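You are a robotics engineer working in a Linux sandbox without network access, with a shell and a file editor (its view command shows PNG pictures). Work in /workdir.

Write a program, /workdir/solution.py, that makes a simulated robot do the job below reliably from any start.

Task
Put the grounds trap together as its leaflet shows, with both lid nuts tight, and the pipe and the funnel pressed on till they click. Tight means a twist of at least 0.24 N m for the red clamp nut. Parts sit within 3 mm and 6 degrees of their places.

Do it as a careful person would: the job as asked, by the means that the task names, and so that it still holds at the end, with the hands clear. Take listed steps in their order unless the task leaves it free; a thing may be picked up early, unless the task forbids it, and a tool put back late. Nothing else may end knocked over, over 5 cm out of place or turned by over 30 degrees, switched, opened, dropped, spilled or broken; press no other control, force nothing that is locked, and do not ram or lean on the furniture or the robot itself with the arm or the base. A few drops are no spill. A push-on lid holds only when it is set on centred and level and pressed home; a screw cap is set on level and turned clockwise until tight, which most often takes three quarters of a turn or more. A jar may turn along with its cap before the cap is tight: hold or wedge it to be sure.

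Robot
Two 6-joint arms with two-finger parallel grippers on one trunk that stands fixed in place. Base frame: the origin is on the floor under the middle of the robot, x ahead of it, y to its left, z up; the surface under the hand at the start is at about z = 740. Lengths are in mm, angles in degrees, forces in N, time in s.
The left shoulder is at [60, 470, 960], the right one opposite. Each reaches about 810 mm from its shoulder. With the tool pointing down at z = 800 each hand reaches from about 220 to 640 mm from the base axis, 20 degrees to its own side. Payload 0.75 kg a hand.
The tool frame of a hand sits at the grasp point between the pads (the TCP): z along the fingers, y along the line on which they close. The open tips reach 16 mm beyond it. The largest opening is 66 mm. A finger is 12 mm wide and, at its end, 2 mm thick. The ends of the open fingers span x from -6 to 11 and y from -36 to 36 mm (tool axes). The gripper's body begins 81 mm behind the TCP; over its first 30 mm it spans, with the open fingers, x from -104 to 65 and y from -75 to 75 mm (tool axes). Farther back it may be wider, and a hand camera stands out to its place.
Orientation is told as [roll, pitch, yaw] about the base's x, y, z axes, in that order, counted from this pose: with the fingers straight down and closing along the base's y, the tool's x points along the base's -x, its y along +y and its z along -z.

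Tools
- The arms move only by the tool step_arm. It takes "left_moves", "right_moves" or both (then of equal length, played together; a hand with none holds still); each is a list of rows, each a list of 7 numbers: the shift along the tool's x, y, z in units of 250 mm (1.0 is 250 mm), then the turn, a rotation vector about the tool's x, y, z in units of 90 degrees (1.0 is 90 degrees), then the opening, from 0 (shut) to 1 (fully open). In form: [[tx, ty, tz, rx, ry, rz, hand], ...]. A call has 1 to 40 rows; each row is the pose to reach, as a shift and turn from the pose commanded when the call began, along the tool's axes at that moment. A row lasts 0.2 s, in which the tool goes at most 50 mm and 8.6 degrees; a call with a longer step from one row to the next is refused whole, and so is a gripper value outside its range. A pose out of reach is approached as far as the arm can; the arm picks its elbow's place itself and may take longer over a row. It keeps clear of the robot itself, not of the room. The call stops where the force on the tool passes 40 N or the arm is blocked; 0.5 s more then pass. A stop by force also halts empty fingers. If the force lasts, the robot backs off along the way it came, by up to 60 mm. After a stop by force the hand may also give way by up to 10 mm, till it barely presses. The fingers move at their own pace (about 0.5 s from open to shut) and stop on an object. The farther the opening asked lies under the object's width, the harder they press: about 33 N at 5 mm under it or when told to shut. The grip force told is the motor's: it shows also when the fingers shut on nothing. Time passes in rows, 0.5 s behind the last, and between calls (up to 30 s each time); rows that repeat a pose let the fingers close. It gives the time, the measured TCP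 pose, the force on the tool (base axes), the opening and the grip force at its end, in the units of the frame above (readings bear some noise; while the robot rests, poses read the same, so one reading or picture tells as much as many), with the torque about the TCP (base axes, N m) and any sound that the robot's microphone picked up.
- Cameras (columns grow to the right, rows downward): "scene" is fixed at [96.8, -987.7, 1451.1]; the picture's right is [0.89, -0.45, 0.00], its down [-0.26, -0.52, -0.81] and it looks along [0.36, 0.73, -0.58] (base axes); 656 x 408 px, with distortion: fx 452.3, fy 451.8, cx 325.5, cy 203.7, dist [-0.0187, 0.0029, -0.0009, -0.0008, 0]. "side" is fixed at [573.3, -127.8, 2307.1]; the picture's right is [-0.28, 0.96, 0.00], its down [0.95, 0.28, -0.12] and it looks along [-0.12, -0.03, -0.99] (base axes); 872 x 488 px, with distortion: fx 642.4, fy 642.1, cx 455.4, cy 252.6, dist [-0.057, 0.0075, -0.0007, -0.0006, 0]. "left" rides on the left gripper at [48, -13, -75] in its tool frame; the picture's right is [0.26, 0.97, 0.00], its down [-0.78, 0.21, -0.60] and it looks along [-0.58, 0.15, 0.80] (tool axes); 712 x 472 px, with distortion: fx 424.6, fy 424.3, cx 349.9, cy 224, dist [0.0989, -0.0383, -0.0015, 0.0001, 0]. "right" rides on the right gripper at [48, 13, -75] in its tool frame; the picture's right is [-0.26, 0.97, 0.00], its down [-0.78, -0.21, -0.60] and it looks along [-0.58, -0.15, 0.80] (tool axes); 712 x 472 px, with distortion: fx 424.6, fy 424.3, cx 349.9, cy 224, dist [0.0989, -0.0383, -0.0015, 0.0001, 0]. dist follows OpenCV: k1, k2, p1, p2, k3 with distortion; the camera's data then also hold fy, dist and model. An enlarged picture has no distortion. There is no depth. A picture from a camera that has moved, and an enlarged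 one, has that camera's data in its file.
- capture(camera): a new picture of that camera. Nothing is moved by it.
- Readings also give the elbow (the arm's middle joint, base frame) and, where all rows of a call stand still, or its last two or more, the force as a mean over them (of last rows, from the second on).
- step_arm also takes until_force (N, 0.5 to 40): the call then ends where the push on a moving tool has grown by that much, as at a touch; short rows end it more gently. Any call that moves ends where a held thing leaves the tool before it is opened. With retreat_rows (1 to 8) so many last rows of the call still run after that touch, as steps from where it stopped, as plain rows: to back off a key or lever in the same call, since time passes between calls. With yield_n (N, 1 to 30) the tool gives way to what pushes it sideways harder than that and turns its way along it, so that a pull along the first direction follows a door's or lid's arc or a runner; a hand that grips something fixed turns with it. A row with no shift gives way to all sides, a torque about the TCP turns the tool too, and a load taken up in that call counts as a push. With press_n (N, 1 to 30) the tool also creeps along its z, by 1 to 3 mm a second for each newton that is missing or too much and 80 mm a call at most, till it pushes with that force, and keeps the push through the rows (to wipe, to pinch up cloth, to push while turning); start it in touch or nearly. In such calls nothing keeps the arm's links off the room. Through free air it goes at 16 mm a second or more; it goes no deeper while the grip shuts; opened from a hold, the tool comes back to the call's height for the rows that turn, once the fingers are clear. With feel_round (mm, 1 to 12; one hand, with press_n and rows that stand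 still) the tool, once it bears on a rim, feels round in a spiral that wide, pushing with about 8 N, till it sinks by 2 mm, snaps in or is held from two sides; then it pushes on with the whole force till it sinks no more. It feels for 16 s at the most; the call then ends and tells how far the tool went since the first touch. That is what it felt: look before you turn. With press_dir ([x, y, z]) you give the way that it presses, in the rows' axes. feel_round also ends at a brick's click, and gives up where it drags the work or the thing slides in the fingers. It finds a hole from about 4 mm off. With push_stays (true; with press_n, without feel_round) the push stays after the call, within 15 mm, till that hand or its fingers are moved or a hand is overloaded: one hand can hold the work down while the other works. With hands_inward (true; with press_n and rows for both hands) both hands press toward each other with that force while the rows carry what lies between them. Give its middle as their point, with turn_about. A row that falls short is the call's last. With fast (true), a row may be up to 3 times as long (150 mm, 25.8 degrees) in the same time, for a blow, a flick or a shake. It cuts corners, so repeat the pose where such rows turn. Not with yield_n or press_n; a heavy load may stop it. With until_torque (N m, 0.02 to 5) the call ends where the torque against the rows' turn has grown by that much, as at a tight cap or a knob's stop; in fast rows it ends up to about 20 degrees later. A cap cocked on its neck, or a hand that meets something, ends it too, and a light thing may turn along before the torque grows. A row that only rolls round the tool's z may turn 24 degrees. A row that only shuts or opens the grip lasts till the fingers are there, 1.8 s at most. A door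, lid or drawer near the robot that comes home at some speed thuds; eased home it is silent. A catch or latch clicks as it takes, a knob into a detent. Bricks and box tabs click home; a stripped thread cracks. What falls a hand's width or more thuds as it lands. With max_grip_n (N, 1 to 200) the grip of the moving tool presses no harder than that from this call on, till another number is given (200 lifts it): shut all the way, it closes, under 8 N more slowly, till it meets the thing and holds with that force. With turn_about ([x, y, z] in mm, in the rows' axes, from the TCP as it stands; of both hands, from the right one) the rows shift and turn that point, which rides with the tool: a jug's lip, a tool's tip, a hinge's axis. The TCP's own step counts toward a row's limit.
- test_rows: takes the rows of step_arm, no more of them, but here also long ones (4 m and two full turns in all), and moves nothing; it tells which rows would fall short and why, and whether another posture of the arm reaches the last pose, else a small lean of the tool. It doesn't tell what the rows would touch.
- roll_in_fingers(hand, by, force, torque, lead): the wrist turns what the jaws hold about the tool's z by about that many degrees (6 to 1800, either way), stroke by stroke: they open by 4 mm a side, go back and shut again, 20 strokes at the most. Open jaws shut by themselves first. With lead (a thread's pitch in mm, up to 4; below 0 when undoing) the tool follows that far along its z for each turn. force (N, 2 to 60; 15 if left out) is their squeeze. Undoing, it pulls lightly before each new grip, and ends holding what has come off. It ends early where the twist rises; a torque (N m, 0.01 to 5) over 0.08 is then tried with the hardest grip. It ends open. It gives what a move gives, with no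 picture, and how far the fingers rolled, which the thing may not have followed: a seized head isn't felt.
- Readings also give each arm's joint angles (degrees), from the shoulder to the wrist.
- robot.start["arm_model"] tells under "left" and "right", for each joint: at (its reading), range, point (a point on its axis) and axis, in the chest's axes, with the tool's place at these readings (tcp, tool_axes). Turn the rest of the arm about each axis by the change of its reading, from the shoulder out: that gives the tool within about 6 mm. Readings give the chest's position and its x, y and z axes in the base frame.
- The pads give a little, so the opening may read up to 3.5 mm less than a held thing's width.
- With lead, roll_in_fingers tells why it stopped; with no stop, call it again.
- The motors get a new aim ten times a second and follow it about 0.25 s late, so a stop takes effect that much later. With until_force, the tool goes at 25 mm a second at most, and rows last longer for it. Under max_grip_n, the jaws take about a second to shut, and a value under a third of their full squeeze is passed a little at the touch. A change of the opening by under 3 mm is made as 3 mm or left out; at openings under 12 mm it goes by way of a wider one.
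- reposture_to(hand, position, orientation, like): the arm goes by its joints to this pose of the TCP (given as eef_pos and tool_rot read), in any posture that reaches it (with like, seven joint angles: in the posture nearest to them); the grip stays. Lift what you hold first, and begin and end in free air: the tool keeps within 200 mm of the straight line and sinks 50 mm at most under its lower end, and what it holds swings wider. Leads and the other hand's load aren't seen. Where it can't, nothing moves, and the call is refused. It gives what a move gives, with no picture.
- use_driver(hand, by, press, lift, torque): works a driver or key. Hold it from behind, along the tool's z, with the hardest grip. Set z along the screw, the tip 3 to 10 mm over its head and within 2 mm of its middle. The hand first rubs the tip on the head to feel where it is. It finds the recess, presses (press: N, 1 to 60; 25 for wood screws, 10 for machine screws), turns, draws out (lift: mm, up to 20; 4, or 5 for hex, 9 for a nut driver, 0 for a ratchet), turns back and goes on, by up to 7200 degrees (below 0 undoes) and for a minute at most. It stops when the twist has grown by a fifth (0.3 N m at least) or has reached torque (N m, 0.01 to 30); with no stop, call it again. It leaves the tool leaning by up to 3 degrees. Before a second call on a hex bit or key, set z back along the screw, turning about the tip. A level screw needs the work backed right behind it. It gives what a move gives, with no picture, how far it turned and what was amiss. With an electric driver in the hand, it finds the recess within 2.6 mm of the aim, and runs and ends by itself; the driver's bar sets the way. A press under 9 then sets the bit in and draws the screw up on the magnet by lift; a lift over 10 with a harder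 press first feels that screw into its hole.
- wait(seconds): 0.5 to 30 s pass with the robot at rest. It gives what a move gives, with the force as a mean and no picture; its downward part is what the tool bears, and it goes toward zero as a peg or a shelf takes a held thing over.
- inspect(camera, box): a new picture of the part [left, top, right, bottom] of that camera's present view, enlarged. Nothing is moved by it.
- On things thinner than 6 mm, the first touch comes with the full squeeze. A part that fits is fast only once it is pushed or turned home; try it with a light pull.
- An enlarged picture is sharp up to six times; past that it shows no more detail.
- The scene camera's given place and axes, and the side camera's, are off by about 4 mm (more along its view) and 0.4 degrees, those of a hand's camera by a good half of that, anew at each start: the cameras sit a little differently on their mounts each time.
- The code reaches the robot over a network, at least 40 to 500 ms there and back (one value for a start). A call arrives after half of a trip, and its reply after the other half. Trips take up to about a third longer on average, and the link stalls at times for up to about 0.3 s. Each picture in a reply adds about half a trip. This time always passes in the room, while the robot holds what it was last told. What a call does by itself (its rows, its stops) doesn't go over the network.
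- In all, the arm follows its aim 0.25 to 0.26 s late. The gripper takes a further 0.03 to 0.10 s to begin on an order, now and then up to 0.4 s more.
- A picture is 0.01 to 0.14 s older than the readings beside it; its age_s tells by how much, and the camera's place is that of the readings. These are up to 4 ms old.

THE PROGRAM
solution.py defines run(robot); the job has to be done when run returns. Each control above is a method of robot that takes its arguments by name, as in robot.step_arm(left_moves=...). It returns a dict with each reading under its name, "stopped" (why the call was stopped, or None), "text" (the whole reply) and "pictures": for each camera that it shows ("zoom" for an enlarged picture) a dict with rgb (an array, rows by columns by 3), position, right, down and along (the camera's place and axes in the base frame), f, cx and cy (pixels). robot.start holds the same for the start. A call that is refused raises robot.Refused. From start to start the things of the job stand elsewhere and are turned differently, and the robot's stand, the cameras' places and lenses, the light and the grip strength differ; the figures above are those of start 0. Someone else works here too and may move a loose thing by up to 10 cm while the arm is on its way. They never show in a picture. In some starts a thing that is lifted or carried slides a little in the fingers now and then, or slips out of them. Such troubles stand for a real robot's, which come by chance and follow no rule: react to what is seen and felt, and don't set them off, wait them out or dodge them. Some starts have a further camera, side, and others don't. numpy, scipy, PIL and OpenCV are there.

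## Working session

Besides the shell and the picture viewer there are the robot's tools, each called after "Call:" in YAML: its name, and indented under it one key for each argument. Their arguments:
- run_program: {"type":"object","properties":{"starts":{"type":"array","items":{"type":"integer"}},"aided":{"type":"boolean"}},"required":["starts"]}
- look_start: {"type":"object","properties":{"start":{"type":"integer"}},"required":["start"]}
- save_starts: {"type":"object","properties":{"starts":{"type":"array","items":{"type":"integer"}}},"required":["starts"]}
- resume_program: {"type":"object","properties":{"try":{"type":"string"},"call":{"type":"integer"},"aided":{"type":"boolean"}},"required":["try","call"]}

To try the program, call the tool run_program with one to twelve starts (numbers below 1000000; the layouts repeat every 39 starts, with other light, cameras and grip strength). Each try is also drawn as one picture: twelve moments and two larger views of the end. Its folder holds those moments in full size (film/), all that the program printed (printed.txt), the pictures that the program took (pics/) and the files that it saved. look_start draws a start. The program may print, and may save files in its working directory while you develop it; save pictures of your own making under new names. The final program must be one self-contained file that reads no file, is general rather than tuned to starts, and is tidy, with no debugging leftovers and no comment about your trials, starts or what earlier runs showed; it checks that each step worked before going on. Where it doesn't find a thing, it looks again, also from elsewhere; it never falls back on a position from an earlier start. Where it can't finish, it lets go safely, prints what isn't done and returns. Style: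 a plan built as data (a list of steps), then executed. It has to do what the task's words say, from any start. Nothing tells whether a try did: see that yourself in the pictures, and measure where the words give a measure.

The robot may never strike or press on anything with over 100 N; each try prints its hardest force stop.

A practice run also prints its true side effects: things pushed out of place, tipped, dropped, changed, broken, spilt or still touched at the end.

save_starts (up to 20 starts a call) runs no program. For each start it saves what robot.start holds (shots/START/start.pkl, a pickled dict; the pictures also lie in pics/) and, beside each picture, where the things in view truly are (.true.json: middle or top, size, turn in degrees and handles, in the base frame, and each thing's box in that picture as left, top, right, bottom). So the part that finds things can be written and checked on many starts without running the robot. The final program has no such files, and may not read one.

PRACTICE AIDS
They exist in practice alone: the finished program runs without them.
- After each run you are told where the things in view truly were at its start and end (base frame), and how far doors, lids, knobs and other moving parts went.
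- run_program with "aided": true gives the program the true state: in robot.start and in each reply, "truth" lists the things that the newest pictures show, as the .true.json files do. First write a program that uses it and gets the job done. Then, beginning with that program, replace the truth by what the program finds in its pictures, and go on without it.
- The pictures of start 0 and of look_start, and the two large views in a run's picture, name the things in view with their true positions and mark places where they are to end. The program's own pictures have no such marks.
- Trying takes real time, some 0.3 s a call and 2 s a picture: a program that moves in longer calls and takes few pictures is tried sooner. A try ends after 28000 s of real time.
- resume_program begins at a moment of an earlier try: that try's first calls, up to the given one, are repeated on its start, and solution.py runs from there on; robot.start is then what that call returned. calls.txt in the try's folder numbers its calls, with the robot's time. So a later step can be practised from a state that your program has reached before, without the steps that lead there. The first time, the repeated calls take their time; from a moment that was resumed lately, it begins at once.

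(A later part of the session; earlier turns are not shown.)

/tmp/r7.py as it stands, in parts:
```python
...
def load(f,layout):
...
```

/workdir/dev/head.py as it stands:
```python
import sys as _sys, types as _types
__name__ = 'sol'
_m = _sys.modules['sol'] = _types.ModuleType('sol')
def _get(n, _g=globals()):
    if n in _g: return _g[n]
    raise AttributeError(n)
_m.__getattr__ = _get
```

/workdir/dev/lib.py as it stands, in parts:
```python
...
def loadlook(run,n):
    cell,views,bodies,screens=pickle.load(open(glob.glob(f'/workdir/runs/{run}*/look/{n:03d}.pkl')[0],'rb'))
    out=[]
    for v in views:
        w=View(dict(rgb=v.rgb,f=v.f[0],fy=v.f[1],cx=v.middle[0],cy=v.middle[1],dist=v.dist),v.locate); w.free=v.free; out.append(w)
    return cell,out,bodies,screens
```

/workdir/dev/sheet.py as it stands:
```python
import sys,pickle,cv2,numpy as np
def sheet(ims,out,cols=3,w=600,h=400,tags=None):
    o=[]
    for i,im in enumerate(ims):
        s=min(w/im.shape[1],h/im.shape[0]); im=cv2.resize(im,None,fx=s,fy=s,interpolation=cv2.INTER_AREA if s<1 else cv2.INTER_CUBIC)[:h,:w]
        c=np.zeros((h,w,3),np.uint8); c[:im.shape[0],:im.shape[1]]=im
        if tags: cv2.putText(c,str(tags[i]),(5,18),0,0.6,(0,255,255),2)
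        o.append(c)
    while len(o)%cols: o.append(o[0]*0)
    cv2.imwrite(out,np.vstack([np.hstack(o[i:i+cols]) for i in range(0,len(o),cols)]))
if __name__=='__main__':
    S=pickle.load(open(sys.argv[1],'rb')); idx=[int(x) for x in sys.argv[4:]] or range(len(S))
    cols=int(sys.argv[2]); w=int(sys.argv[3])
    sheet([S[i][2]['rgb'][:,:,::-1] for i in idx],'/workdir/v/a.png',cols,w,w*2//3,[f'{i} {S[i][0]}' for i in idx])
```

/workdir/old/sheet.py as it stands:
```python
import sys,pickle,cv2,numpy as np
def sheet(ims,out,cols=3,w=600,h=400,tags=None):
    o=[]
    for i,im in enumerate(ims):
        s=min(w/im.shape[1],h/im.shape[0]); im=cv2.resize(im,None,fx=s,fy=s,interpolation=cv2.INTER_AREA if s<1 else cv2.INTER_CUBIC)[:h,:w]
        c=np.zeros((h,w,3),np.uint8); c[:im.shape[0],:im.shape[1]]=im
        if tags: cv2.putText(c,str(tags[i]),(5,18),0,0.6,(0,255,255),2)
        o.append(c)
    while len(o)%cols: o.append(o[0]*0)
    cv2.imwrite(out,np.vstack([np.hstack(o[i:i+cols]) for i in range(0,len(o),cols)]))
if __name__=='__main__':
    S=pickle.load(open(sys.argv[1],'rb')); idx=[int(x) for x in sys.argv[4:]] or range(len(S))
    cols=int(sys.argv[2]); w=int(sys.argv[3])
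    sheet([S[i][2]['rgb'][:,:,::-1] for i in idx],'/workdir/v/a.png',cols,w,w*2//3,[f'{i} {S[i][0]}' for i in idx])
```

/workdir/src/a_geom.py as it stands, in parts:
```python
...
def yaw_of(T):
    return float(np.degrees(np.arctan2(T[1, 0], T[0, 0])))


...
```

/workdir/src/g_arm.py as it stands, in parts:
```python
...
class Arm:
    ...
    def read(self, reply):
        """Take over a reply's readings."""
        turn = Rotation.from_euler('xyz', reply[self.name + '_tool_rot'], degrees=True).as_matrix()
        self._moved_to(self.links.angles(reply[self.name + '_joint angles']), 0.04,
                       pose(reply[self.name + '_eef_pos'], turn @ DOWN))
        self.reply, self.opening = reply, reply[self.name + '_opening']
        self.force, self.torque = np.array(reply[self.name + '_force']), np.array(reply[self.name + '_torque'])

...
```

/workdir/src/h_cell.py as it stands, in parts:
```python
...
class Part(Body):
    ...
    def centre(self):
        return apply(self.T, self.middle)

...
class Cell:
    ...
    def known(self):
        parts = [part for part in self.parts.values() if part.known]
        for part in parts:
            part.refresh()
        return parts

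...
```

View /workdir/v/a.png

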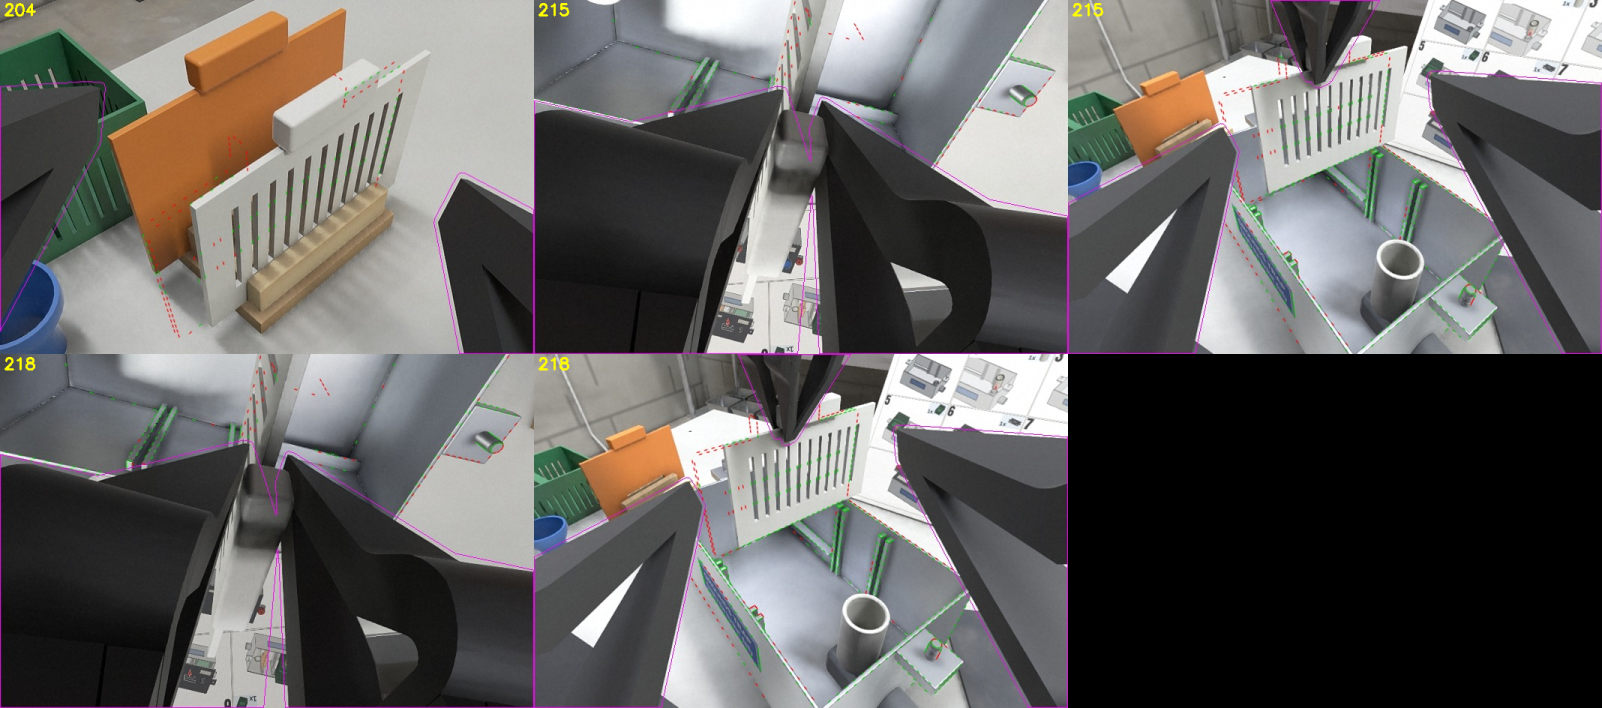

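```bash
cd /workdir && cat dev/hook.py | head -90; cat > /tmp/a.py <<'E'
exec(open('/workdir/dev/lib.py').read())
cell,views,bodies,screens=loadlook('045_start2062',204)
for p in cell.known(): print(p.name,p.centre(),yaw_of(p.T))
print(cell.bench[:3,3],yaw_of(cell.bench))
L=pickle.load(open('/workdir/runs/045_start2062/log.pkl','rb')); print(type(L),len(L),L[0] if not isinstance(L,dict) else L.keys())
E
timeout 100 python3 /tmp/a.py | cut -c1-600
```

```text
# ---------------- dev hooks (never part of the final program) ----------------
import pickle as _pk, time as _tm, os as _os, traceback as _tb
np.set_printoptions(precision=1, suppress=True, linewidth=220)


class Spy:
    def __init__(s, robot, calls=0):
        s._r, s.start, s.Refused, s.calls, s.log, s.truth, s.pics = robot, robot.start, robot.Refused, calls, [], {}, 0
        s.note(robot.start)

    def note(s, reply):
        seen = {}
        for t in reply.get('truth') or []:
            seen[t['name']] = seen.get(t['name'], 0) + 1
            s.truth[t['name'], seen[t['name']]] = t

    def __getattr__(s, name):
        if name.startswith('_'):

        def call(**kw):
            reply = getattr(s._r, name)(**kw)
            s.calls += 1
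            s.pics += name in ('capture', 'inspect')
            s.note(reply)
            s.log.append((s.calls, name, kw, {k: v for k, v in reply.items() if k != 'pictures'}))
            return reply
        return call

    def __getstate__(s):
        return {'calls': s.calls, 'truth': s.truth, 'pics': s.pics}

    def __setstate__(s, d):
        s.__dict__.update(d)


_learn, _fric = Friction.learn, []
def _learn_spy(self, loads, way, error):
    _fric.append((id(self), loads, way, error, self.offset(loads, way)))
    _learn(self, loads, way, error)
Friction.learn = _learn_spy

_observe, CELL = Beliefs.observe, [None]
def _overlay(view, bodies, screens):
    im = view.rgb[:, :, ::-1].copy()
    cs, _ = cv2.findContours(1 - view.free, cv2.RETR_LIST, cv2.CHAIN_APPROX_NONE)
    cv2.drawContours(im, cs, -1, (255, 0, 255), 1)
    for b in bodies:
        t = Trace(view, b, screens)
        if len(t.points):
            t.search(1.2)
            for p, n, q in zip(t.pixels, t.normals, t.odds(0.25)[1].max(1)):
                d = np.array([-n[1], n[0]]) * 2
                cv2.line(im, tuple(np.rint((p - d) * 16).astype(int)), tuple(np.rint((p + d) * 16).astype(int)), (0, 200, 0) if q > 0.3 else (0, 0, 255), 1, cv2.LINE_AA, 4)
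    return im


def _observe_spy(self, views, bodies, screens):
    cell = CELL[0]
    n = cell.robot.calls
    _os.makedirs('look', exist_ok=True)
    slim = []
    for v in views:
        c = object.__new__(View); c.__dict__.update({k: x for k, x in v.__dict__.items() if k not in ('tones', '_slopes')}); slim.append(c)
    _pk.dump((cell, slim, bodies, screens), open(f'look/{n:03d}.pkl', 'wb'))
    before = [b.locate()[0] for b in bodies]
    seen = {(v, b): Trace(v, b, screens).seen for v in views for b in bodies}
    t0 = _tm.process_time()
    m = _observe(self, views, bodies, screens)
    text = []
    for b, T in zip(bodies, before):
        g = gap(T, b.T)
        text.append('%s %s d%.1f/%.1f' % (b.name[:6], ','.join('%.2f(%d)' % (m.get((v, b), 0), seen[v, b]) for v in views), norm(g[0]), norm(g[1])))
    dbg('look %.1fs' % (_tm.process_time() - t0), ' | '.join(text))
    cv2.imwrite(f'look/{n:03d}.jpg', np.hstack([cv2.resize(_overlay(v, bodies, screens), (712, 472)) for v in views]), [1, 92])
    return m
Beliefs.observe = _observe_spy


def dbg(*a):
    with open('dbg.txt', 'a') as f:
        print('[%d]' % CELL[0].robot.calls, *a, file=f)


def checkpoint(cell, tag):
    _pk.dump(cell, open(f'cp_{cell.robot.calls:03d}.pkl', 'wb'))
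    dbg('== checkpoint', tag, 't=%.0f' % max(a.reply['time'] for a in cell.arms.values()), 'pics', cell.robot.pics)

tank [347.88  54.89 812.42] -114.97210384590088
lid [ 341.32 -233.76  757.96] 22.206378225948377
basket [323.32 510.93 779.95] 85.79408379057902
orange baffle [411.11 409.24 811.47] 90.00764693685632
white baffle [410.38 351.9  811.54] 90.47148689814703
funnel [268.6  409.68 765.06] -0.02501269061621122
first nut [ 401.4  -340.29  747.7 ] 105.00000000000001
second nut [525.17 459.55 747.7 ] 75.0
standpipe [305.87 -35.28 819.75] -114.9721038459008
[409.96 353.99 740.  ] -0.01943665796221639
<class 'tuple'> 2 [(1, 'reposture_to', {'hand': 'left', 'position': [317.41784646100666, 338.5781778392664, 1033.5125942143059], 'orientation': [-0.0202176985368987, 0.1268724769174724, -0.0525673407760915], 'like': [27.0, -12.5, 0.0, 109.1, 0.1, 83.9, 26.9]}, {'stopped': None, 'text': 'time: 1.7\nleft_eef_pos: [317.6, 337.9, 1031.5]\nleft_tool_rot: [0.2, 0.4, -0.1]\nleft_force: [0.4, -0.6, 2.2]\nleft_torque: [0.02, -0.03, -0.01]\nleft_opening: 66.0\nleft_grasp_force: 0.0\nleft_joint angles: [27.1, -12.5, 0.0, 109.1, 0.1, 83.9, 27.0]\nleft_elbow: [53.8, 473.0, 1266.1]\nright_eef_pos: [290.7, -
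```

```bash
cd /workdir && sed -n 14,135p src/h_cell.py; sed -n 1,60p src/e_belief.py
```

```text
def grips_at(height, leans, across=(0,), back=0):
    """Tool poses so far back from a point on a part's axis, leaning about the line of closing, which is turned from y."""
    return [pose(Z * height, rot(Z * yaw) @ rot(Y * lean) @ DOWN) @ pose(-Z * back) for yaw in across for lean in leans]


class Part(Body):
    """A part of the kit.

    seats: its poses in the tank's frame once fitted; entry: how far above that it begins to engage.
    grips: tool poses in its own frame; width: its size between the fingers; turns: the turns that leave it the same.
    stands: the ways it can rest on the table; tint: how much redder and yellower than the table it is, if at all.
    drags: tool poses by which it can be dragged, though not lifted, and the opening for them.
    slip: how far it may slide and tip in the fingers, in the tool's axes.
    """

    def __init__(self, beliefs, name, shape, seat=(0, 0, 0), top=0.0, grips=(), turns=1, width=0.0, tint=None):
        super().__init__(beliefs, shape)
        self.name, self.seats, self.entry, self.tint = name, [pose(seat)], top - seat[2], tint
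        self.grips, self.turns, self.stands = np.array(grips), np.array(spins(turns)), [pose()]
        self.width, self.opening, self.round = width, min(width + 16, OPEN), turns > 2
        self.low, self.high = shape.bounds()
        self.middle = np.array([0, 0, self.high[2] / 2])
        self.points = thinned(np.vstack([shape.marks[:, :3], self.middle]), 8 + norm(self.high) / 12)
        self.known, self.fitted, self.sure, self.rooms = False, False, 0.52, {}
        self.slip = np.array([1.5, 0.1, 1.5, 0.2, 2.0, 0.2])
        self.way, self.taken_from, self.drags, self.drag_opening = self.seats[0], None, [], 24

    def rest(self, T, doubt, turn=None):
        """Believe the part to lie at T, give or take so many mm and degrees."""
        lean = 2 if 'baffle' in self.name else 0.2
        self.put(T, [doubt, doubt, 0.3, lean, lean, doubt / 2 if turn is None else turn], pivot=self.middle)
        self.known = True

    def centre(self):
        return apply(self.T, self.middle)

    def corners(self, T=None):
        return apply(self.T if T is None else T, corners_of(self.low, self.high))

    def feet(self):
        """Points of its lower end in the axes of the tool that holds it; of a round part, the middle alone."""
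        if self.round:
            return apply(self.value, [Z * self.high[2] * (self.way[2, 2] < 0)])
        if self.name == 'lid':
            return apply(self.value, [-X * STUD_X, X * STUD_X])
        return apply(self.value, corners_of(self.low, self.high)[::2])

    def layings(self, step):
        """The different poses in which it can rest at the origin, about step degrees apart."""
        poses = []
        for stand in self.stands:
            period = 360 / len(self.turns) if abs(stand[2, 2]) > 0.99 else 360
            poses += [flat(0, 0, 0, yaw) @ stand for yaw in np.arange(0, period, step)]
        return poses


class Ghost:
    """A shape at some pose: a fixture, or a part where it might be."""

    def __init__(self, shape, T):
        self.shape, self.T = shape, T
        self.low, self.high = shape.bounds()

    def refresh(self):
        pass


def fixture(T, xs, ys, zs):
    shape = Shape()
    shape.box(xs, ys, zs)
    return Ghost(shape, T)


def platform_shape():
    """The robot's platform, which overhangs the bench, with the bases of both arms and the room behind them."""
    shape = Shape()
    shape.box((-300, 182), (-620, 620), (785, 842))
    shape.box((-300, -170), (-300, 300), (836, 1400))
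    for side in (-1, 1):
        shape.box((-40, 160), (side * 390, side * 550), (836, 990))
    return shape


def kit(beliefs):
    leans, flip = (0, -10, 10, -20, 20, -30, 30), pose(Z * 70, rot(X * 180))
    pipe_grips = grips_at(56, leans[:3]) + grips_at(42, (-45, 45)) + grips_at(44, (-65, 65, -85, 85), back=6)
    nut_grips = grips_at(10, (0,), back=7.5) + grips_at(10, (-12, 12, -25, 25, -38, 38, -48, 48), back=9)
    pipe = Part(beliefs, 'standpipe', pipe_shape(), (SPIGOT_X, 0, SPIGOT_FOOT), SPIGOT_TOP,
                pipe_grips + [flip @ grip for grip in pipe_grips], 48, 39)
    pipe.seats.append(pipe.seats[0] @ flip)
    pipe.sure = 0.45
    pipe.stands += [flip, pose((-35, 0, 19.5), rot(Y * 90))]
    lid = Part(beliefs, 'lid', lid_shape(), (0, 0, LID_SEAT), STUD_TOP, grips_at(29, leans, (0, 180)), 1, 13)
    lid.drags, lid.drag_opening = pose(X * INLET_X) @ np.array(grips_at(18.5, (40, 44, 48, 52), range(0, 360, 5))), 44
    basket = Part(beliefs, 'basket', basket_shape(), (BASKET_X, 0, LEDGE), RIM, grips_at(71, leans), 2, 12, (-0.17, 0))
    basket.drags = [turn @ pose(place) @ grip for turn in basket.turns
                    for place, yaw in (((0, 75.5, 0), 0), ((50.5, 40, 0), 90), ((50.5, -40, 0), 90))
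                    for grip in grips_at(73, (35, 50), (yaw, yaw + 180))]
    parts = [Part(beliefs, 'tank', tank_shape()), lid, basket]
    parts[0].least = 24  # under the lid, a stud may be all that shows
    for name, tint in (('orange baffle', (0.19, 0.35)), ('white baffle', None)):
        parts.append(Part(beliefs, name, baffle_shape(tint is None), (SLOT_X[name], 0, FLOOR), RIM,
                          grips_at(109, (*leans, -40, 40), (90,)), 2, 12, tint))
        parts[-1].stands = [pose(Z * RACK_FLOOR)]
    parts.append(Part(beliefs, 'funnel', funnel_shape(), (INLET_X, 0, LID_TOP), LID_SEAT + INLET_TOP,
                      grips_at(48, leans[:5]), 24, 56, (-0.17, -0.35)))
    parts[-1].slip = np.array([2, 0.3, 3, 3, 3, 0.2])
    for name, x in (('first nut', -STUD_X), ('second nut', STUD_X)):
        parts.append(Part(beliefs, name, nut_shape(), (x, 0, LID_TOP), STUD_TOP, nut_grips, 24, 33, (0.27, 0.16)))
        parts[-1].sure, parts[-1].slip = 0.42, np.array([1.5, 0.2, 1.5, 1, 2, 0.2])
    return {part.name: part for part in parts + [pipe]}


def paced(path, poses, room, stride, turn):
    """A path's joint angles a row apart, with at most so many mm and degrees to a row; slower in little room."""
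    steps = np.linalg.norm([gap(a, b) for a, b in zip(poses, poses[1:])], axis=2) if len(path) > 1 else np.zeros((0, 2))
    rows = np.maximum((steps / (stride, turn)).max(1), np.abs(np.diff(path, axis=0)).max(1) / turn)
    times = np.r_[0, np.cumsum(rows * np.where(room[1:] < FAR, 1.7, 1))]
    count = int(times[-1]) + 3
    speeds = np.minimum(np.minimum(np.arange(count), np.arange(count)[::-1]) * 0.35 + 0.35, 1)
    return list(np.array([np.interp(np.cumsum(speeds) / speeds.sum() * times[-1], times, joint) for joint in path.T]).T)


# ----------------------------------------------------------------------------------------------
# Beliefs: one Kalman filter over the poses of parts and cameras and the arms' errors
# ----------------------------------------------------------------------------------------------

def twists(point, axes=np.eye(3)):
    """Twists about the base's origin of unit shifts along axes and unit turns about them at point."""
    J = np.zeros((6, 6))
    J[:3, :3] = J[3:, 3:] = axes
    J[:3, 3:] = np.radians(np.cross(point, axes.T)).T
    return J


class Numbers:
    """Some numbers among the beliefs."""

    def __init__(self, beliefs, spread):
        self.value, self.spread = np.zeros(len(spread)), np.array(spread, float)
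        beliefs.add(self, spread)

    def nudge(self, step):
        self.value = self.value + step


class Body:
    """A pose among the beliefs: of a fixed camera or a part, which may be in an arm's hand.

    It counts as seen where a view shows at least so many mm of its edges, and enough of them match.
    """

    least, enough = 40.0, 0.4

    def __init__(self, beliefs, shape=None):
        self.beliefs, self.shape, self.holder, self.pivot = beliefs, shape, None, np.zeros(3)
        self.value = self.T = np.eye(4)
        beliefs.add(self, np.zeros(6))

    def put(self, T, spread, holder=None, pivot=(0, 0, 0)):
        """Start afresh at pose T; spread is the doubt in its shifts and its turns about pivot.

        With a holder, T and spread are in the axes of that arm's tool.
        """
        self.value, self.holder, self.pivot = T, holder, np.array(pivot, float)
        self.beliefs.reset(self, spread)
        self.refresh()

    def nudge(self, step):
        self.value = shifted(turned(self.value, step[3:], apply(self.value, self.pivot)), step[:3])

    def locate(self):
        """The pose in the base frame, and its twist for a change in each of the beliefs."""
        parent, J = self.holder.locate() if self.holder else (np.eye(4), self.beliefs.no_twist())
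        T = parent @ self.value
        J[:, self.slot] = twists(apply(T, self.pivot), parent[:3, :3])
        return T, J

    def refresh(self):
        self.T, self.J = self.locate()
```

```bash
cd /workdir && sed -n 1,75p runs/045_start2062/dbg.txt | cut -c1-130; sed -n 40,66p runs/045_start2062/calls.txt | tr '\n' ';'
```

```text
[0] == checkpoint step (<function find_tank at 0x7f21d95a8d60>, None) t=0 pics 0
[6]   try tank [384. -90.] 0 match 0.00 seen 2562
[6]   try tank [ 486. -162.] 88 match 0.00 seen 3322
[6]   try tank [402. -90.] -2 match 0.00 seen 2838
[6]   try tank [ 654. -126.] -97 match 0.00 seen 1761
[9]   try tank [396. 132.] -90 match 0.71 seen 2522
[9]   try tank [396. 174.] 88 match 0.42 seen 2565
[9]   try tank [402. 222.] 88 match 0.00 seen 2411
[9]   try tank [402. 120.] 95 match 0.45 seen 2368
[9]   try tank [400.1 121. ] -91 match 0.69 seen 2522
[9]   try tank [400.1 121. ] 89 match 0.45 seen 2555
[9] == checkpoint step (<function calibrate at 0x7f21d95a8f40>, None) t=30 pics 2
[12] look 0.2s tank 0.71(2668) d13.2/1.6
[14] look 0.2s tank 0.69(2352) d3.7/0.3
[17] look 0.2s tank 0.65(2424) d0.5/0.1
[21] look 0.8s tank 0.67(2556) d6.1/0.6
[24] look 0.4s tank 0.66(2903) d1.2/0.1
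[26] look 0.3s tank 0.69(2386) d1.5/0.1
[26] == checkpoint step (<function find_parts at 0x7f21d95a8fe0>, None) t=79 pics 8
[28]   try lid [ 342. -234.] 22 match 0.92 seen 841
[28]   try lid [678. -84.] -100 match 0.00 seen 1345
[28]   try lid [ 348. -246.] 29 match 0.92 seen 841
[28]   try lid [588. -84.] 84 match 0.00 seen 1629
[28]   try lid [ 341.3 -234. ] 22 match 0.92 seen 841
[28]   try lid [ 341.3 -234. ] -158 match 0.62 seen 1004
[28]   try first nut [260.8  24.4] 0 match 0.79 seen 206
[29]   try first nut [260.4  25.9] 0 match 0.62 seen 193
[29]   try standpipe [ 707.5 -293.7] -120 match 0.41 seen 292
[29]   try standpipe [292. -12.] 0 match 0.00 seen 353
[29]   try standpipe [ 655. -260.] 180 match 0.00 seen 386
[29]   try standpipe [414. -64.] 0 match 0.00 seen 351
[32]   try orange baffle [437.8 371.4] 86 match 0.00 seen 569
[32]   try orange baffle [425.8 383.4] 78 match 0.00 seen 455
[32]   try orange baffle [425.8 341.4] 60 match 0.00 seen 511
[32]   try orange baffle [485.8 341.4] 9 match 0.00 seen 266
[32]   try standpipe [380. 319.] -90 match 0.00 seen 181
[32]   try standpipe [263.3  27.3] 45 match 0.56 seen 81
[32]   try standpipe [378. 272.] 0 match 0.00 seen 39
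[32]   try standpipe [349. 344.] 0 match 0.44 seen 379
[34]   try basket [326.8 512.2] 83 match 0.72 seen 1105
[34]   try basket [404.8 518.2] 98 match 0.00 seen 1479
[34]   try basket [404.8 488.2] 8 match 0.00 seen 1325
[34]   try basket [398.8 500.2] 173 match 0.00 seen 1331
[35]   try basket [324.8 510.4] 86 match 0.78 seen 1093
[35]   try orange baffle [433.5 398.5] 86 match 0.66 seen 450
[35]   try orange baffle [409.5 398.5] 95 match 0.67 seen 450
[35]   try orange baffle [373.5 404.5] 155 match 0.00 seen 459
[35]   try orange baffle [481.5 428.5] 17 match 0.00 seen 481
[36]   try orange baffle [426.6 395.4] 90 match 0.80 seen 275
[36]   try funnel [271.5 407.4] 0 match 0.87 seen 201
[37]   try funnel [269.5 409.1] 0 match 0.91 seen 223
[37]   try standpipe [226.5 301.7] 60 match 0.64 seen 414
[37]   try standpipe [344. 321.] 90 match 0.42 seen 351
[37]   try standpipe [415. 332.] 180 match 0.50 seen 354
[37]   try standpipe [266.3 330.5] 150 match 0.00 seen 412
[39]   try standpipe [224.9 304.3] -126 match 0.74 seen 335
[42]   try second nut [ 295.5 -516.5] 0 match 0.00 seen 210
[45]   try orange baffle [339.6 338.7] 172 match 0.00 seen 332
[45]   try orange baffle [429.6 368.7] 86 match 0.55 seen 342
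[45]   try orange baffle [375.6 368.7] 60 match 0.00 seen 573
[45]   try orange baffle [327.6 368.7] 78 match 0.00 seen 477
[45]   try second nut [255.5 221.2] 0 match 0.82 seen 180
[46]   try second nut [254.1 220.2] -0 match 0.64 seen 180
[59]   try orange baffle [407.5 407. ] 86 match 0.72 seen 565
[59]   try orange baffle [413.5 389. ] 112 match 0.45 seen 519
[59]   try orange baffle [377.5 389. ] 129 match 0.49 seen 372
[59]   try orange baffle [371.5 473. ] 147 match 0.50 seen 258
[60]   try orange baffle [406.6 407.4] 92 match 0.60 seen 572
[61]   try white baffle [410.9 352. ] 90 match 0.85 seen 675
[61]   try white baffle [410.9 463.9] 90 match 0.00 seen 357
[61] == checkpoint step (<function find_leaflet at 0x7f21d95a9080>, None) t=155 pics 26
[64]   try leaflet [ 479.8 -226. ] -104 match 0.00 seen 2073
[64]   try leaflet [ 479.8 -226. ] -90 match 0.00 seen 2082
[64]   try leaflet [ 479.8 -226. ] -76 match 0.00 seen 2078
[64]   try leaflet [ 479.8 -156. ] -104 match 0.00 seen 2103
40 117.7 s step_arm;41 120.6 s step_arm;42 120.8 s capture;43 124.2 s step_arm;44 127.4 s step_arm;45 127.5 s capture;46 129.4 s inspect;47 133.1 s step_arm;48 136.6 s step_arm;49 136.8 s capture;50 140.5 s step_arm;51 143.0 s step_arm;52 143.3 s capture;53 146.4 s step_arm;54 146.6 s capture;55 150.1 s step_arm;56 152.6 s step_arm;57 152.8 s capture;58 155.4 s step_arm;59 155.6 s capture;60 156.7 s inspect;61 157.2 s inspect;62 161.0 s step_arm;63 163.3 s step_arm;64 163.5 s capture;65 194.0 s step_arm;66 194.1 s capture;
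```

```bash
cd /workdir && sed -n 136,388p src/h_cell.py
```

```text
class Cell:
    """The robot, the parts and the fixtures, as far as they are known; whim is how much chance sways a choice."""

    def __init__(self, robot):
        self.robot, self.beliefs = robot, Beliefs()
        self.arms = {name: Arm(robot, name, self.beliefs) for name in ('left', 'right')}
        for arm, other in itertools.permutations(self.arms.values()):
            arm.other = other
        self.parts = kit(self.beliefs)
        self.tank, self.lid, self.hemmed = self.parts['tank'], self.parts['lid'], []
        self.leaflet = Part(self.beliefs, 'leaflet', leaflet_shape())
        self.forget_bench()
        self.dice, self.whim, self.surveyed = np.random.default_rng(0), 0, False
        self.cameras, self.lenses = {}, {}
        for name, picture in robot.start['pictures'].items():
            self.lenses[name] = Lens(picture, np.eye(4))
            if name not in self.arms:
                self.cameras[name] = Body(self.beliefs)
                self.cameras[name].put(camera_pose(picture), [4.5] * 3 + [0.4] * 3)

    def known(self):
        parts = [part for part in self.parts.values() if part.known]
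        for part in parts:
            part.refresh()
        return parts

    def screens(self):
        """What may hide a part from a camera."""
        fixtures = [body for name, body in self.fixtures.items() if name != 'leaflet']
        return self.known() + fixtures + [self.leaflet] * self.leaflet.known

    def solids(self, *without):
        """What stands in the way, but for parts in a hand."""
        held = [arm.held for arm in self.arms.values()]
        return [body for body in (*self.known(), *self.fixtures.values()) if body not in (*without, *held)]

    def trap_at(self, T):
        """The tank with its lid on, at some pose."""
        return [Ghost(part.shape, T @ part.seats[0]) for part in (self.tank, self.lid)]

    def forget_bench(self):
        self.bench, self.fixtures = None, {'platform': Ghost(platform_shape(), pose())}

    def set_bench(self, T):
        """Place the bench, the rack that is screwed to it and, until the leaflet is seen, the room behind the parts."""
        self.bench, self.fixtures['rack'] = T, fixture(T, (-62, 62), (-25, 81), (0, 32))
        self.fixtures.setdefault('leaflet', fixture(T, (190, 400), (-760, -180), (0, 280)))

    def on_bench(self, points, margin=15):
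        """Whether points lie over the free part of the bench."""
        local = apply(inv(self.bench), points)[..., :2]
        return ((local > np.add(BENCH[0], margin)) & (local < np.subtract(BENCH[1], margin))).all(-1)

    def seat(self, part, seat):
        """A part's pose once it is fitted."""
        base = self.lid if part.name == 'funnel' and self.lid.fitted else self.tank
        base.refresh()
        return base.T @ inv(base.seats[0]) @ seat

    @staticmethod
    def clearance(points, solids, table=True):
        """For each cloud of points, its distance from the solids and the table, up to FAR."""
        room = np.minimum(points[..., 2] - TABLE + 5, FAR) if table else np.full(points.shape[:-1], FAR)
        for body in solids:
            corners = apply(body.T, corners_of(body.low, body.high))
            near = points[..., 2] < corners[:, 2].max() + FAR
            for axis in (0, 1):
                near &= np.abs(points[..., axis] - corners[:, axis].mean()) < np.ptp(corners[:, axis]) / 2 + FAR
            if near.any():
                room[near] = np.minimum(room[near], body.shape.distances(apply(inv(body.T), points[near])))
        return room.min(-1)

    def hand_clearance(self, arm, poses, opening, solids, load=None, table=True):
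        """The clearance of a hand, and of the part in it, at each of the poses."""
        points = arm.hand_points(opening)
        if load:
            points = np.vstack([points, apply(load.value, load.points)])
        return self.clearance(placed(np.reshape(poses, (-1, 4, 4)), points), solids, table)

    def arm_clearance(self, arm, q, other_q=None):
        """The distance between the two arms, with their loads."""
        sides = []
        for one, at in ((arm, q), (arm.other, arm.other.q if other_q is None else other_q)):
            centres, radii = one.balls(at)
            if one.held:
                load = apply(one.tool(at) @ one.held.value, one.held.points[::2])
                centres, radii = np.vstack([centres, load]), np.r_[radii, np.full(len(load), 15)]
            sides.append((centres, radii))
        (a, r), (b, s) = sides
        return float((np.linalg.norm(a[:, None] - b, axis=2) - r[:, None] - s).min())

    def raised(self, arm, q, height):
        """Joint angles with the hand raised to a height, and drawn in as far as that needs."""
        T = arm.tool(q)
        if T[2, 3] >= height:
            return q
        inward = unit((arm.links.shoulder - T[:3, 3]) * (1, 1, 0))
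        options, spare = arm.joints_for([shifted(T, Z * (height - T[2, 3]) + inward * k) for k in range(0, 160, 10)])
        return options[np.argmax(spare > 0)] if spare.max() > 0 else q

    def crossings(self, arm, start, goal):
        """Stops between two sets of joint angles: none, then ever higher ones, then by way of the parked posture."""
        for height in (0, 860, 900, 940, 980, 1030, 1080):
            stops = [self.raised(arm, q, height) for q in (start, goal)]
            yield stops
        yield [stops[0], *(np.r_[q[0], arm.parked[1:5], q[5]] for q in stops), stops[1]]

    def route(self, arm, goal, detours=0):
        """A clear way for the joints to goal, or None. If all plain ways are tight, sidesteps are tried at both ends."""
        solids, opening, tips = self.solids(), max(arm.opening, arm.asked), np.array([arm.tool(), arm.tool(goal)])
        ends = self.hand_clearance(arm, tips, opening, solids, arm.held)
        apart = min(self.arm_clearance(arm, arm.q) - 3, 15)

        def survey(stops, least):
            """The share of the room it needs that a way has, and its rows, if that is more than least."""
            path = stops[-1:]
            for a, b in reversed(list(zip(stops, stops[1:]))):
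                count = int(np.ceil(max(np.abs(b - a)[:3].sum() / 4.5, np.abs(b - a).sum() / 8)))
                path = list(np.linspace(a, b, count, endpoint=False)) + path
            poses = np.array([arm.tool(q) for q in path])
            fars = np.linalg.norm(poses[:, None, :3, 3] - tips[:, :3, 3], axis=2)
            needed = np.minimum((ends - 0.2 * np.abs(ends) + np.maximum(fars - 50, 0) / 4).min(1), 28)
            room = self.hand_clearance(arm, poses, opening, solids, arm.held)
            share = 1 - ((needed - room) / np.maximum(needed, 3)).max()
            if share > least and all(self.arm_clearance(arm, q) > apart for q in path[1:]):
                return share, paced(np.array(path), poses, room, *(36, 7) if arm.held else (50, 17))
            return None

        best = 0.35, None
        for stops in self.crossings(arm, arm.q, goal):
            best = survey([arm.q, *stops, goal], best[0]) or best
            if best[0] >= 1:
                break
        dice, sides = self.dice, ([[arm.q]], [[goal]])
        for count in range(detours):
            if best[0] > 0.7:
                break
            branches = sides[count % 2]
            branch = branches[dice.integers(len(branches))]
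            step = branch[-1] + dice.normal(0, (6, 6, 6, 10, 10, 8))
            if arm.joints_for(arm.tool(step))[1] > 0 and survey([branch[-1], step], max(best[0], 0.6)):
                branches.append(branch + [step])
                out, back = (side[-1] if side is branches or count % 4 > 1 else side[0] for side in sides)
                stops = list(self.crossings(arm, out[-1], back[-1]))[dice.choice((0, 4, 5, 7))]
                best = survey(out + stops + back[::-1], best[0]) or best
        return best[1]

    def travel(self, arm, goal, room=90):
        """Take an arm to joint angles by a clear way; the other arm makes room if it has to."""
        if goal is not arm.parked and self.arm_clearance(arm, goal) < room:
            self.park(arm.other)
        arm.resync()
        if goal is not arm.parked and room and not self.route(arm, goal):
            self.park(arm.other)
        path = self.route(arm, goal, 300)
        if path is None:
            raise Trouble(f'no clear way for the {arm.name} arm')
        stopped = arm.follow(path, fast=not arm.held)
        if stopped:
            raise Trouble(f'the {arm.name} arm was stopped: {stopped}')

    def park(self, arm):
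        if np.abs(arm.q - arm.parked).max() > 5:
            self.travel(arm, arm.parked)

    def locator(self, camera):
        arm = self.arms.get(camera)
        return partial(arm.locate_camera, arm.q) if arm else self.cameras[camera].locate

    def picture(self, camera, around):
        """A new picture, enlarged about some points if that is worth it."""
        lens, share = self.lenses[camera], 1.0
        lens.T, size = self.locator(camera)()[0], np.array([lens.width, lens.height])
        if around is not None:
            pixels = np.clip(lens.project(around), 0, size)
            share = max((np.ptp(pixels, axis=0) / size).max() * 1.1, 1 / 6)
        if share < 0.8:
            corner = np.clip((pixels.min(0) + pixels.max(0) - share * size) / 2, 0, (1 - share) * size)
            box = [int(edge) for edge in (*corner, *(corner + share * size))]
            picture = self.robot.inspect(camera=camera, box=box)['pictures']['zoom']
        else:
            picture = self.robot.capture(camera=camera)['pictures'][camera]
        if camera in self.arms:
            self.arms[camera].read_picture(picture)
        return picture

    def views(self, cameras, around=None):
        """New views from the cameras, with the robot blanked out."""
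        pictures = {camera: self.picture(camera, around) for camera in cameras}
        return [self.blanked(View(picture, self.locator(camera)), camera) for camera, picture in pictures.items()]

    def blanked(self, view, camera):
        for arm in self.arms.values():
            T, J = arm.locate()
            G = self.beliefs.relative(J, view.locate()[1], T[:3, 3])[:3]
            doubt, scale = np.sqrt(np.trace(G @ self.beliefs.P @ G.T)), view.f[0] / norm(T[:3, 3] - view.eye())
            for hull in finger_hulls(arm.opening) + body_hulls(arm.side) * (arm.name != camera):
                view.blank(apply(T, hull), 2 + (doubt + 0.4) * scale)
            if arm.name != camera:
                centres, radii = arm.balls(arm.q)
                for k in (*range(5), *range(6, 11)):
                    corners = np.vstack([np.eye(3), -np.eye(3)]) * radii[k]
                    view.blank(np.vstack([centres[k] + corners, centres[k + 1] + corners]), doubt * scale)
        return view

    def look(self, cameras, parts, around=None):
        """Correct the beliefs by new pictures; gives the parts that were found, each with the cameras that saw it."""
        views = self.views(cameras, around)
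        pairs = self.beliefs.observe(views, parts, self.screens())
        return {part: [camera for camera, view in zip(cameras, views) if (view, part) in pairs] for _, part in pairs}

    def vantages(self, arm, target, distances, elevations):
        """Joint angles at which the arm's camera faces a target, with room all round."""
        poses = []
        for azimuth, elevation, distance in itertools.product(range(0, 360, 15), elevations, distances):
            facing = rot(Z * azimuth) @ rot(X * (-90 - elevation))
            poses.append(pose(target - distance * facing[:, 2], facing @ rot(X * -8)) @ inv(arm.mount))
        options, spare = arm.joints_for(poses)
        poses, options = np.array(poses)[spare > 10], options[spare > 10]
        return options[self.hand_clearance(arm, poses, arm.opening, self.solids()) > 30] if len(poses) else options

    def sights(self, arm, options, parts):
        """How good a view of all the parts the arm's camera has from each set of joint angles."""
        lens, other, screens, merits = self.lenses[arm.name], arm.other, self.screens(), []
        centres, radii = other.balls(other.q)
        hand = apply(other.tool(), other.hand_points(other.opening)[::3])
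        centres, radii = np.vstack([centres[:12], hand]), np.r_[radii[:12], np.full(len(hand), 12)]
        for q in options:
            lens.T, seen = arm.tool(q) @ arm.mount, 1.0
            for part in parts:
                trace, balls = Trace(lens, part, screens), centres - lens.eye()
                rays = unit(apply(part.T, trace.points) - lens.eye())
                hidden = ((balls ** 2).sum(1) - (rays @ balls.T) ** 2 < radii ** 2).any(1)
                seen *= trace.lengths[~hidden].sum() ** (1 / len(parts))
            merits.append(seen / np.sqrt(max(norm(lens.eye() - parts[0].centre()), 300)))
        return np.array(merits)

    def watch(self, arm, parts, keep_from=(), anew=False):
        """Bring an arm's camera to a good view of parts, clear of where the other arm is to go."""
        self.known()
        target, arm.asked = parts[0].centre(), OPEN
        options = self.vantages(arm, target, (300, 380, 460), (25, 35) if 'nut' in parts[0].name else (30, 45, 60))
        options = [q for q in options if np.abs(q - arm.q).max() > 20] if anew else [arm.q, *options]
        options = [q for q in options if all(self.arm_clearance(arm, q, at) > 30 for at in (None, *keep_from))]
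        merits = self.sights(arm, options, parts) * [1 - np.abs(q - arm.q).max() / 800 for q in options]
        for k in np.argsort(merits * (1 + self.whim / 6 * self.dice.random(len(merits))))[::-1][:8]:
            if options[k] is arm.q:
                return arm.grip(OPEN) if arm.opening < OPEN - 3 else None
            if self.route(arm, options[k]):
                return self.travel(arm, options[k], room=0)
        self.park(arm)
```

```bash
cd /workdir && ls runs/045_start2062/pics | grep png | sed -n 14,34p | tr '\n' ' '; cat runs/04[0-5]*/dbg.txt | grep 'look' | grep -o 'white  [0-9.,()]* d[0-9./]*' | python3 -c "
import sys,re,numpy as np
A=[];B=[]
for l in sys.stdin:
    m=re.findall(r'([0-9.]+)\((\d+)\)',l)
    for v,s in m:
        if int(s)>300: (A if len(m)==1 else B).append(float(v))
for x in (A,B): print(len(x),np.histogram(x,[0,.01,.45,.5,.55,.6,.65,.7,.75,.8,.85,1])[0])
"; for n in 'orange' 'basket' 'lid' 'standp' 'funnel' 'first' 'second'; do echo -n "$n "; cat runs/04[0-5]*/dbg.txt | grep 'look' | grep -o "$n *[0-9.,()]* d[0-9./]*" | python3 -c "
import sys,re,numpy as np
A=[];B=[]
for l in sys.stdin:
    m=re.findall(r'([0-9.]+)\((\d+)\)',l)
    for v,s in m:
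        if int(s)>100: (A if len(m)==1 else B).append(float(v))
print(*[np.histogram(x,[0,.01,.45,.5,.55,.6,.65,.7,.75,.8,.85,1])[0] for x in (A,B)])
"; done
```

```text
038_zoom.png 043_left.png 046_left.png 047_zoom.png 048_zoom.png 049_zoom.png 052_zoom.png 056_right.png 060_left.png 061_zoom.png 065_right.png 068_left.png 071_left.png 074_right.png 077_scene.png 078_zoom.png 079_zoom.png 082_right.png 085_left.png 098_right.png 113_left.png 27 [ 3  0  0  1  0  0  0  1  2 13  7]
97 [24  0  0  4  0  0  5 16 12 18 18]
orange [ 0  0  0  0  0  0  0  1  5  3 14] [ 1  0  0  2  4 11  4 12 21 21 32]
basket [ 2  0  0  0  0  0  0  1 11 18  0] [ 0  0  0  0  0  2  6 38 31 37 41]
lid [ 1  0  0  0  0  0  1  0  1  8 21] [  4   3   6  17  21  40  54  83 108 125 169]
standp [14  2  4 14 14 22 11  7  5  2  7] [22  1  6  7 10 11 25 19 30 15 29]
funnel [ 4  0  0  0  0  0  0  0  1  2 33] [ 7  5  2  2  4  1  9 18 17 20  9]
first [ 0  0  0  0  3 32 18  2  0  0  0] [ 0  0  1  9 18 34 85 58  2  0  0]
second [ 0  0  0  0  0 27 19  4  0  0  0] [ 0  0  0  9  9 48 82 49  1  0  0]
```

```bash
cd /workdir && for f in runs/03[4-9]*/printed.txt runs/04*/printed.txt; do n=$(grep -c 'slipped' $f); if [ $n -gt 0 ]; then echo "$f $(grep slipped $f | tr '\n' ';') $(tail -1 $f | cut -c1-40)"; fi; done; ls -d runs/03[4-9]* runs/04* | grep -v 039 | wc -l; for f in runs/04[045]*/dbg.txt; do grep -v ' try ' $f | grep -B2 -A3 'slipped' | cut -c1-140; done
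```

```text
runs/041_start117/printed.txt the standpipe slipped out of the fingers; The grounds trap is put together.
runs/042_start119/printed.txt the standpipe slipped out of the fingers;the basket slipped out of the fingers; The grounds trap is put together.
runs/043_start2047/printed.txt the standpipe slipped out of the fingers; The grounds trap is put together.
runs/043_start2051/printed.txt the standpipe slipped out of the fingers;the lid slipped out of the fingers; The grounds trap is put together.
runs/044_start2043/printed.txt the funnel slipped out of the fingers; The grounds trap is put together.
runs/045_start2059/printed.txt the funnel slipped out of the fingers; Not done: press the funnel on; take the 
runs/045_start2065/printed.txt the standpipe slipped out of the fingers; The grounds trap is put together.
50
[406] lowered funnel [ 0.1 -0.4 18.9  0.5  0.3 -0.3] F [-3.4  5.6 -1.1] TRUE [-82.1   2.9 181. ] yaw -150.0 tilt 7.0
[407] felt funnel [-4.1 -5.6 -1.3 -1.   0.1 -0.6] F [-3.3  4.9  9.3] ['the left tool went since the first touch: [-5.5, -0.2, -1.0]'] TRUE [
[414] TROUBLE Missing('the funnel slipped out of the fingers') 
[420] look 1.0s tank 0.00(0),0.83(232) d0.2/0.0 | lid 0.71(806),0.75(744) d0.1/0.0 | funnel 0.92(355),0.73(303) d1.2/0.4
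[423] look 0.4s funnel 0.92(365) d0.2/0.0
[426] grasp funnel left 0 17 miss [ 0.5 -0.5  1.2 -0.2  0.  -0. ] open 53.8 cost 6.0
[503] grasp funnel left 0 8 miss [-0.6 -0.6  0.4 -0.   0.2 -0.1] open 53.8 cost 3.9
[504] == checkpoint holding funnel t=1480 pics 104
[506] TROUBLE Missing('the funnel slipped out of the fingers') 
[560] TROUBLE Trouble('could not find the funnel') 
[613] TROUBLE Trouble('could not find the funnel') 
[669] TROUBLE Trouble('could not find the funnel') 
[80] grasp standpipe left 12 1 miss [-0.5 -0.1 -1.   0.1  0.   0.1] open 37.3 cost 18.7
[81] == checkpoint holding standpipe t=249 pics 24
[83] TROUBLE Missing('the standpipe slipped out of the fingers') 
[91] look 0.3s standp 0.62(283) d0.6/0.0
[94] grasp standpipe left 12 0 miss [-0.3 -0.8 -0.1 -0.1 -0.1 -0.1] open 36.8 cost 17.3
[95] == checkpoint holding standpipe t=276 pics 27
```

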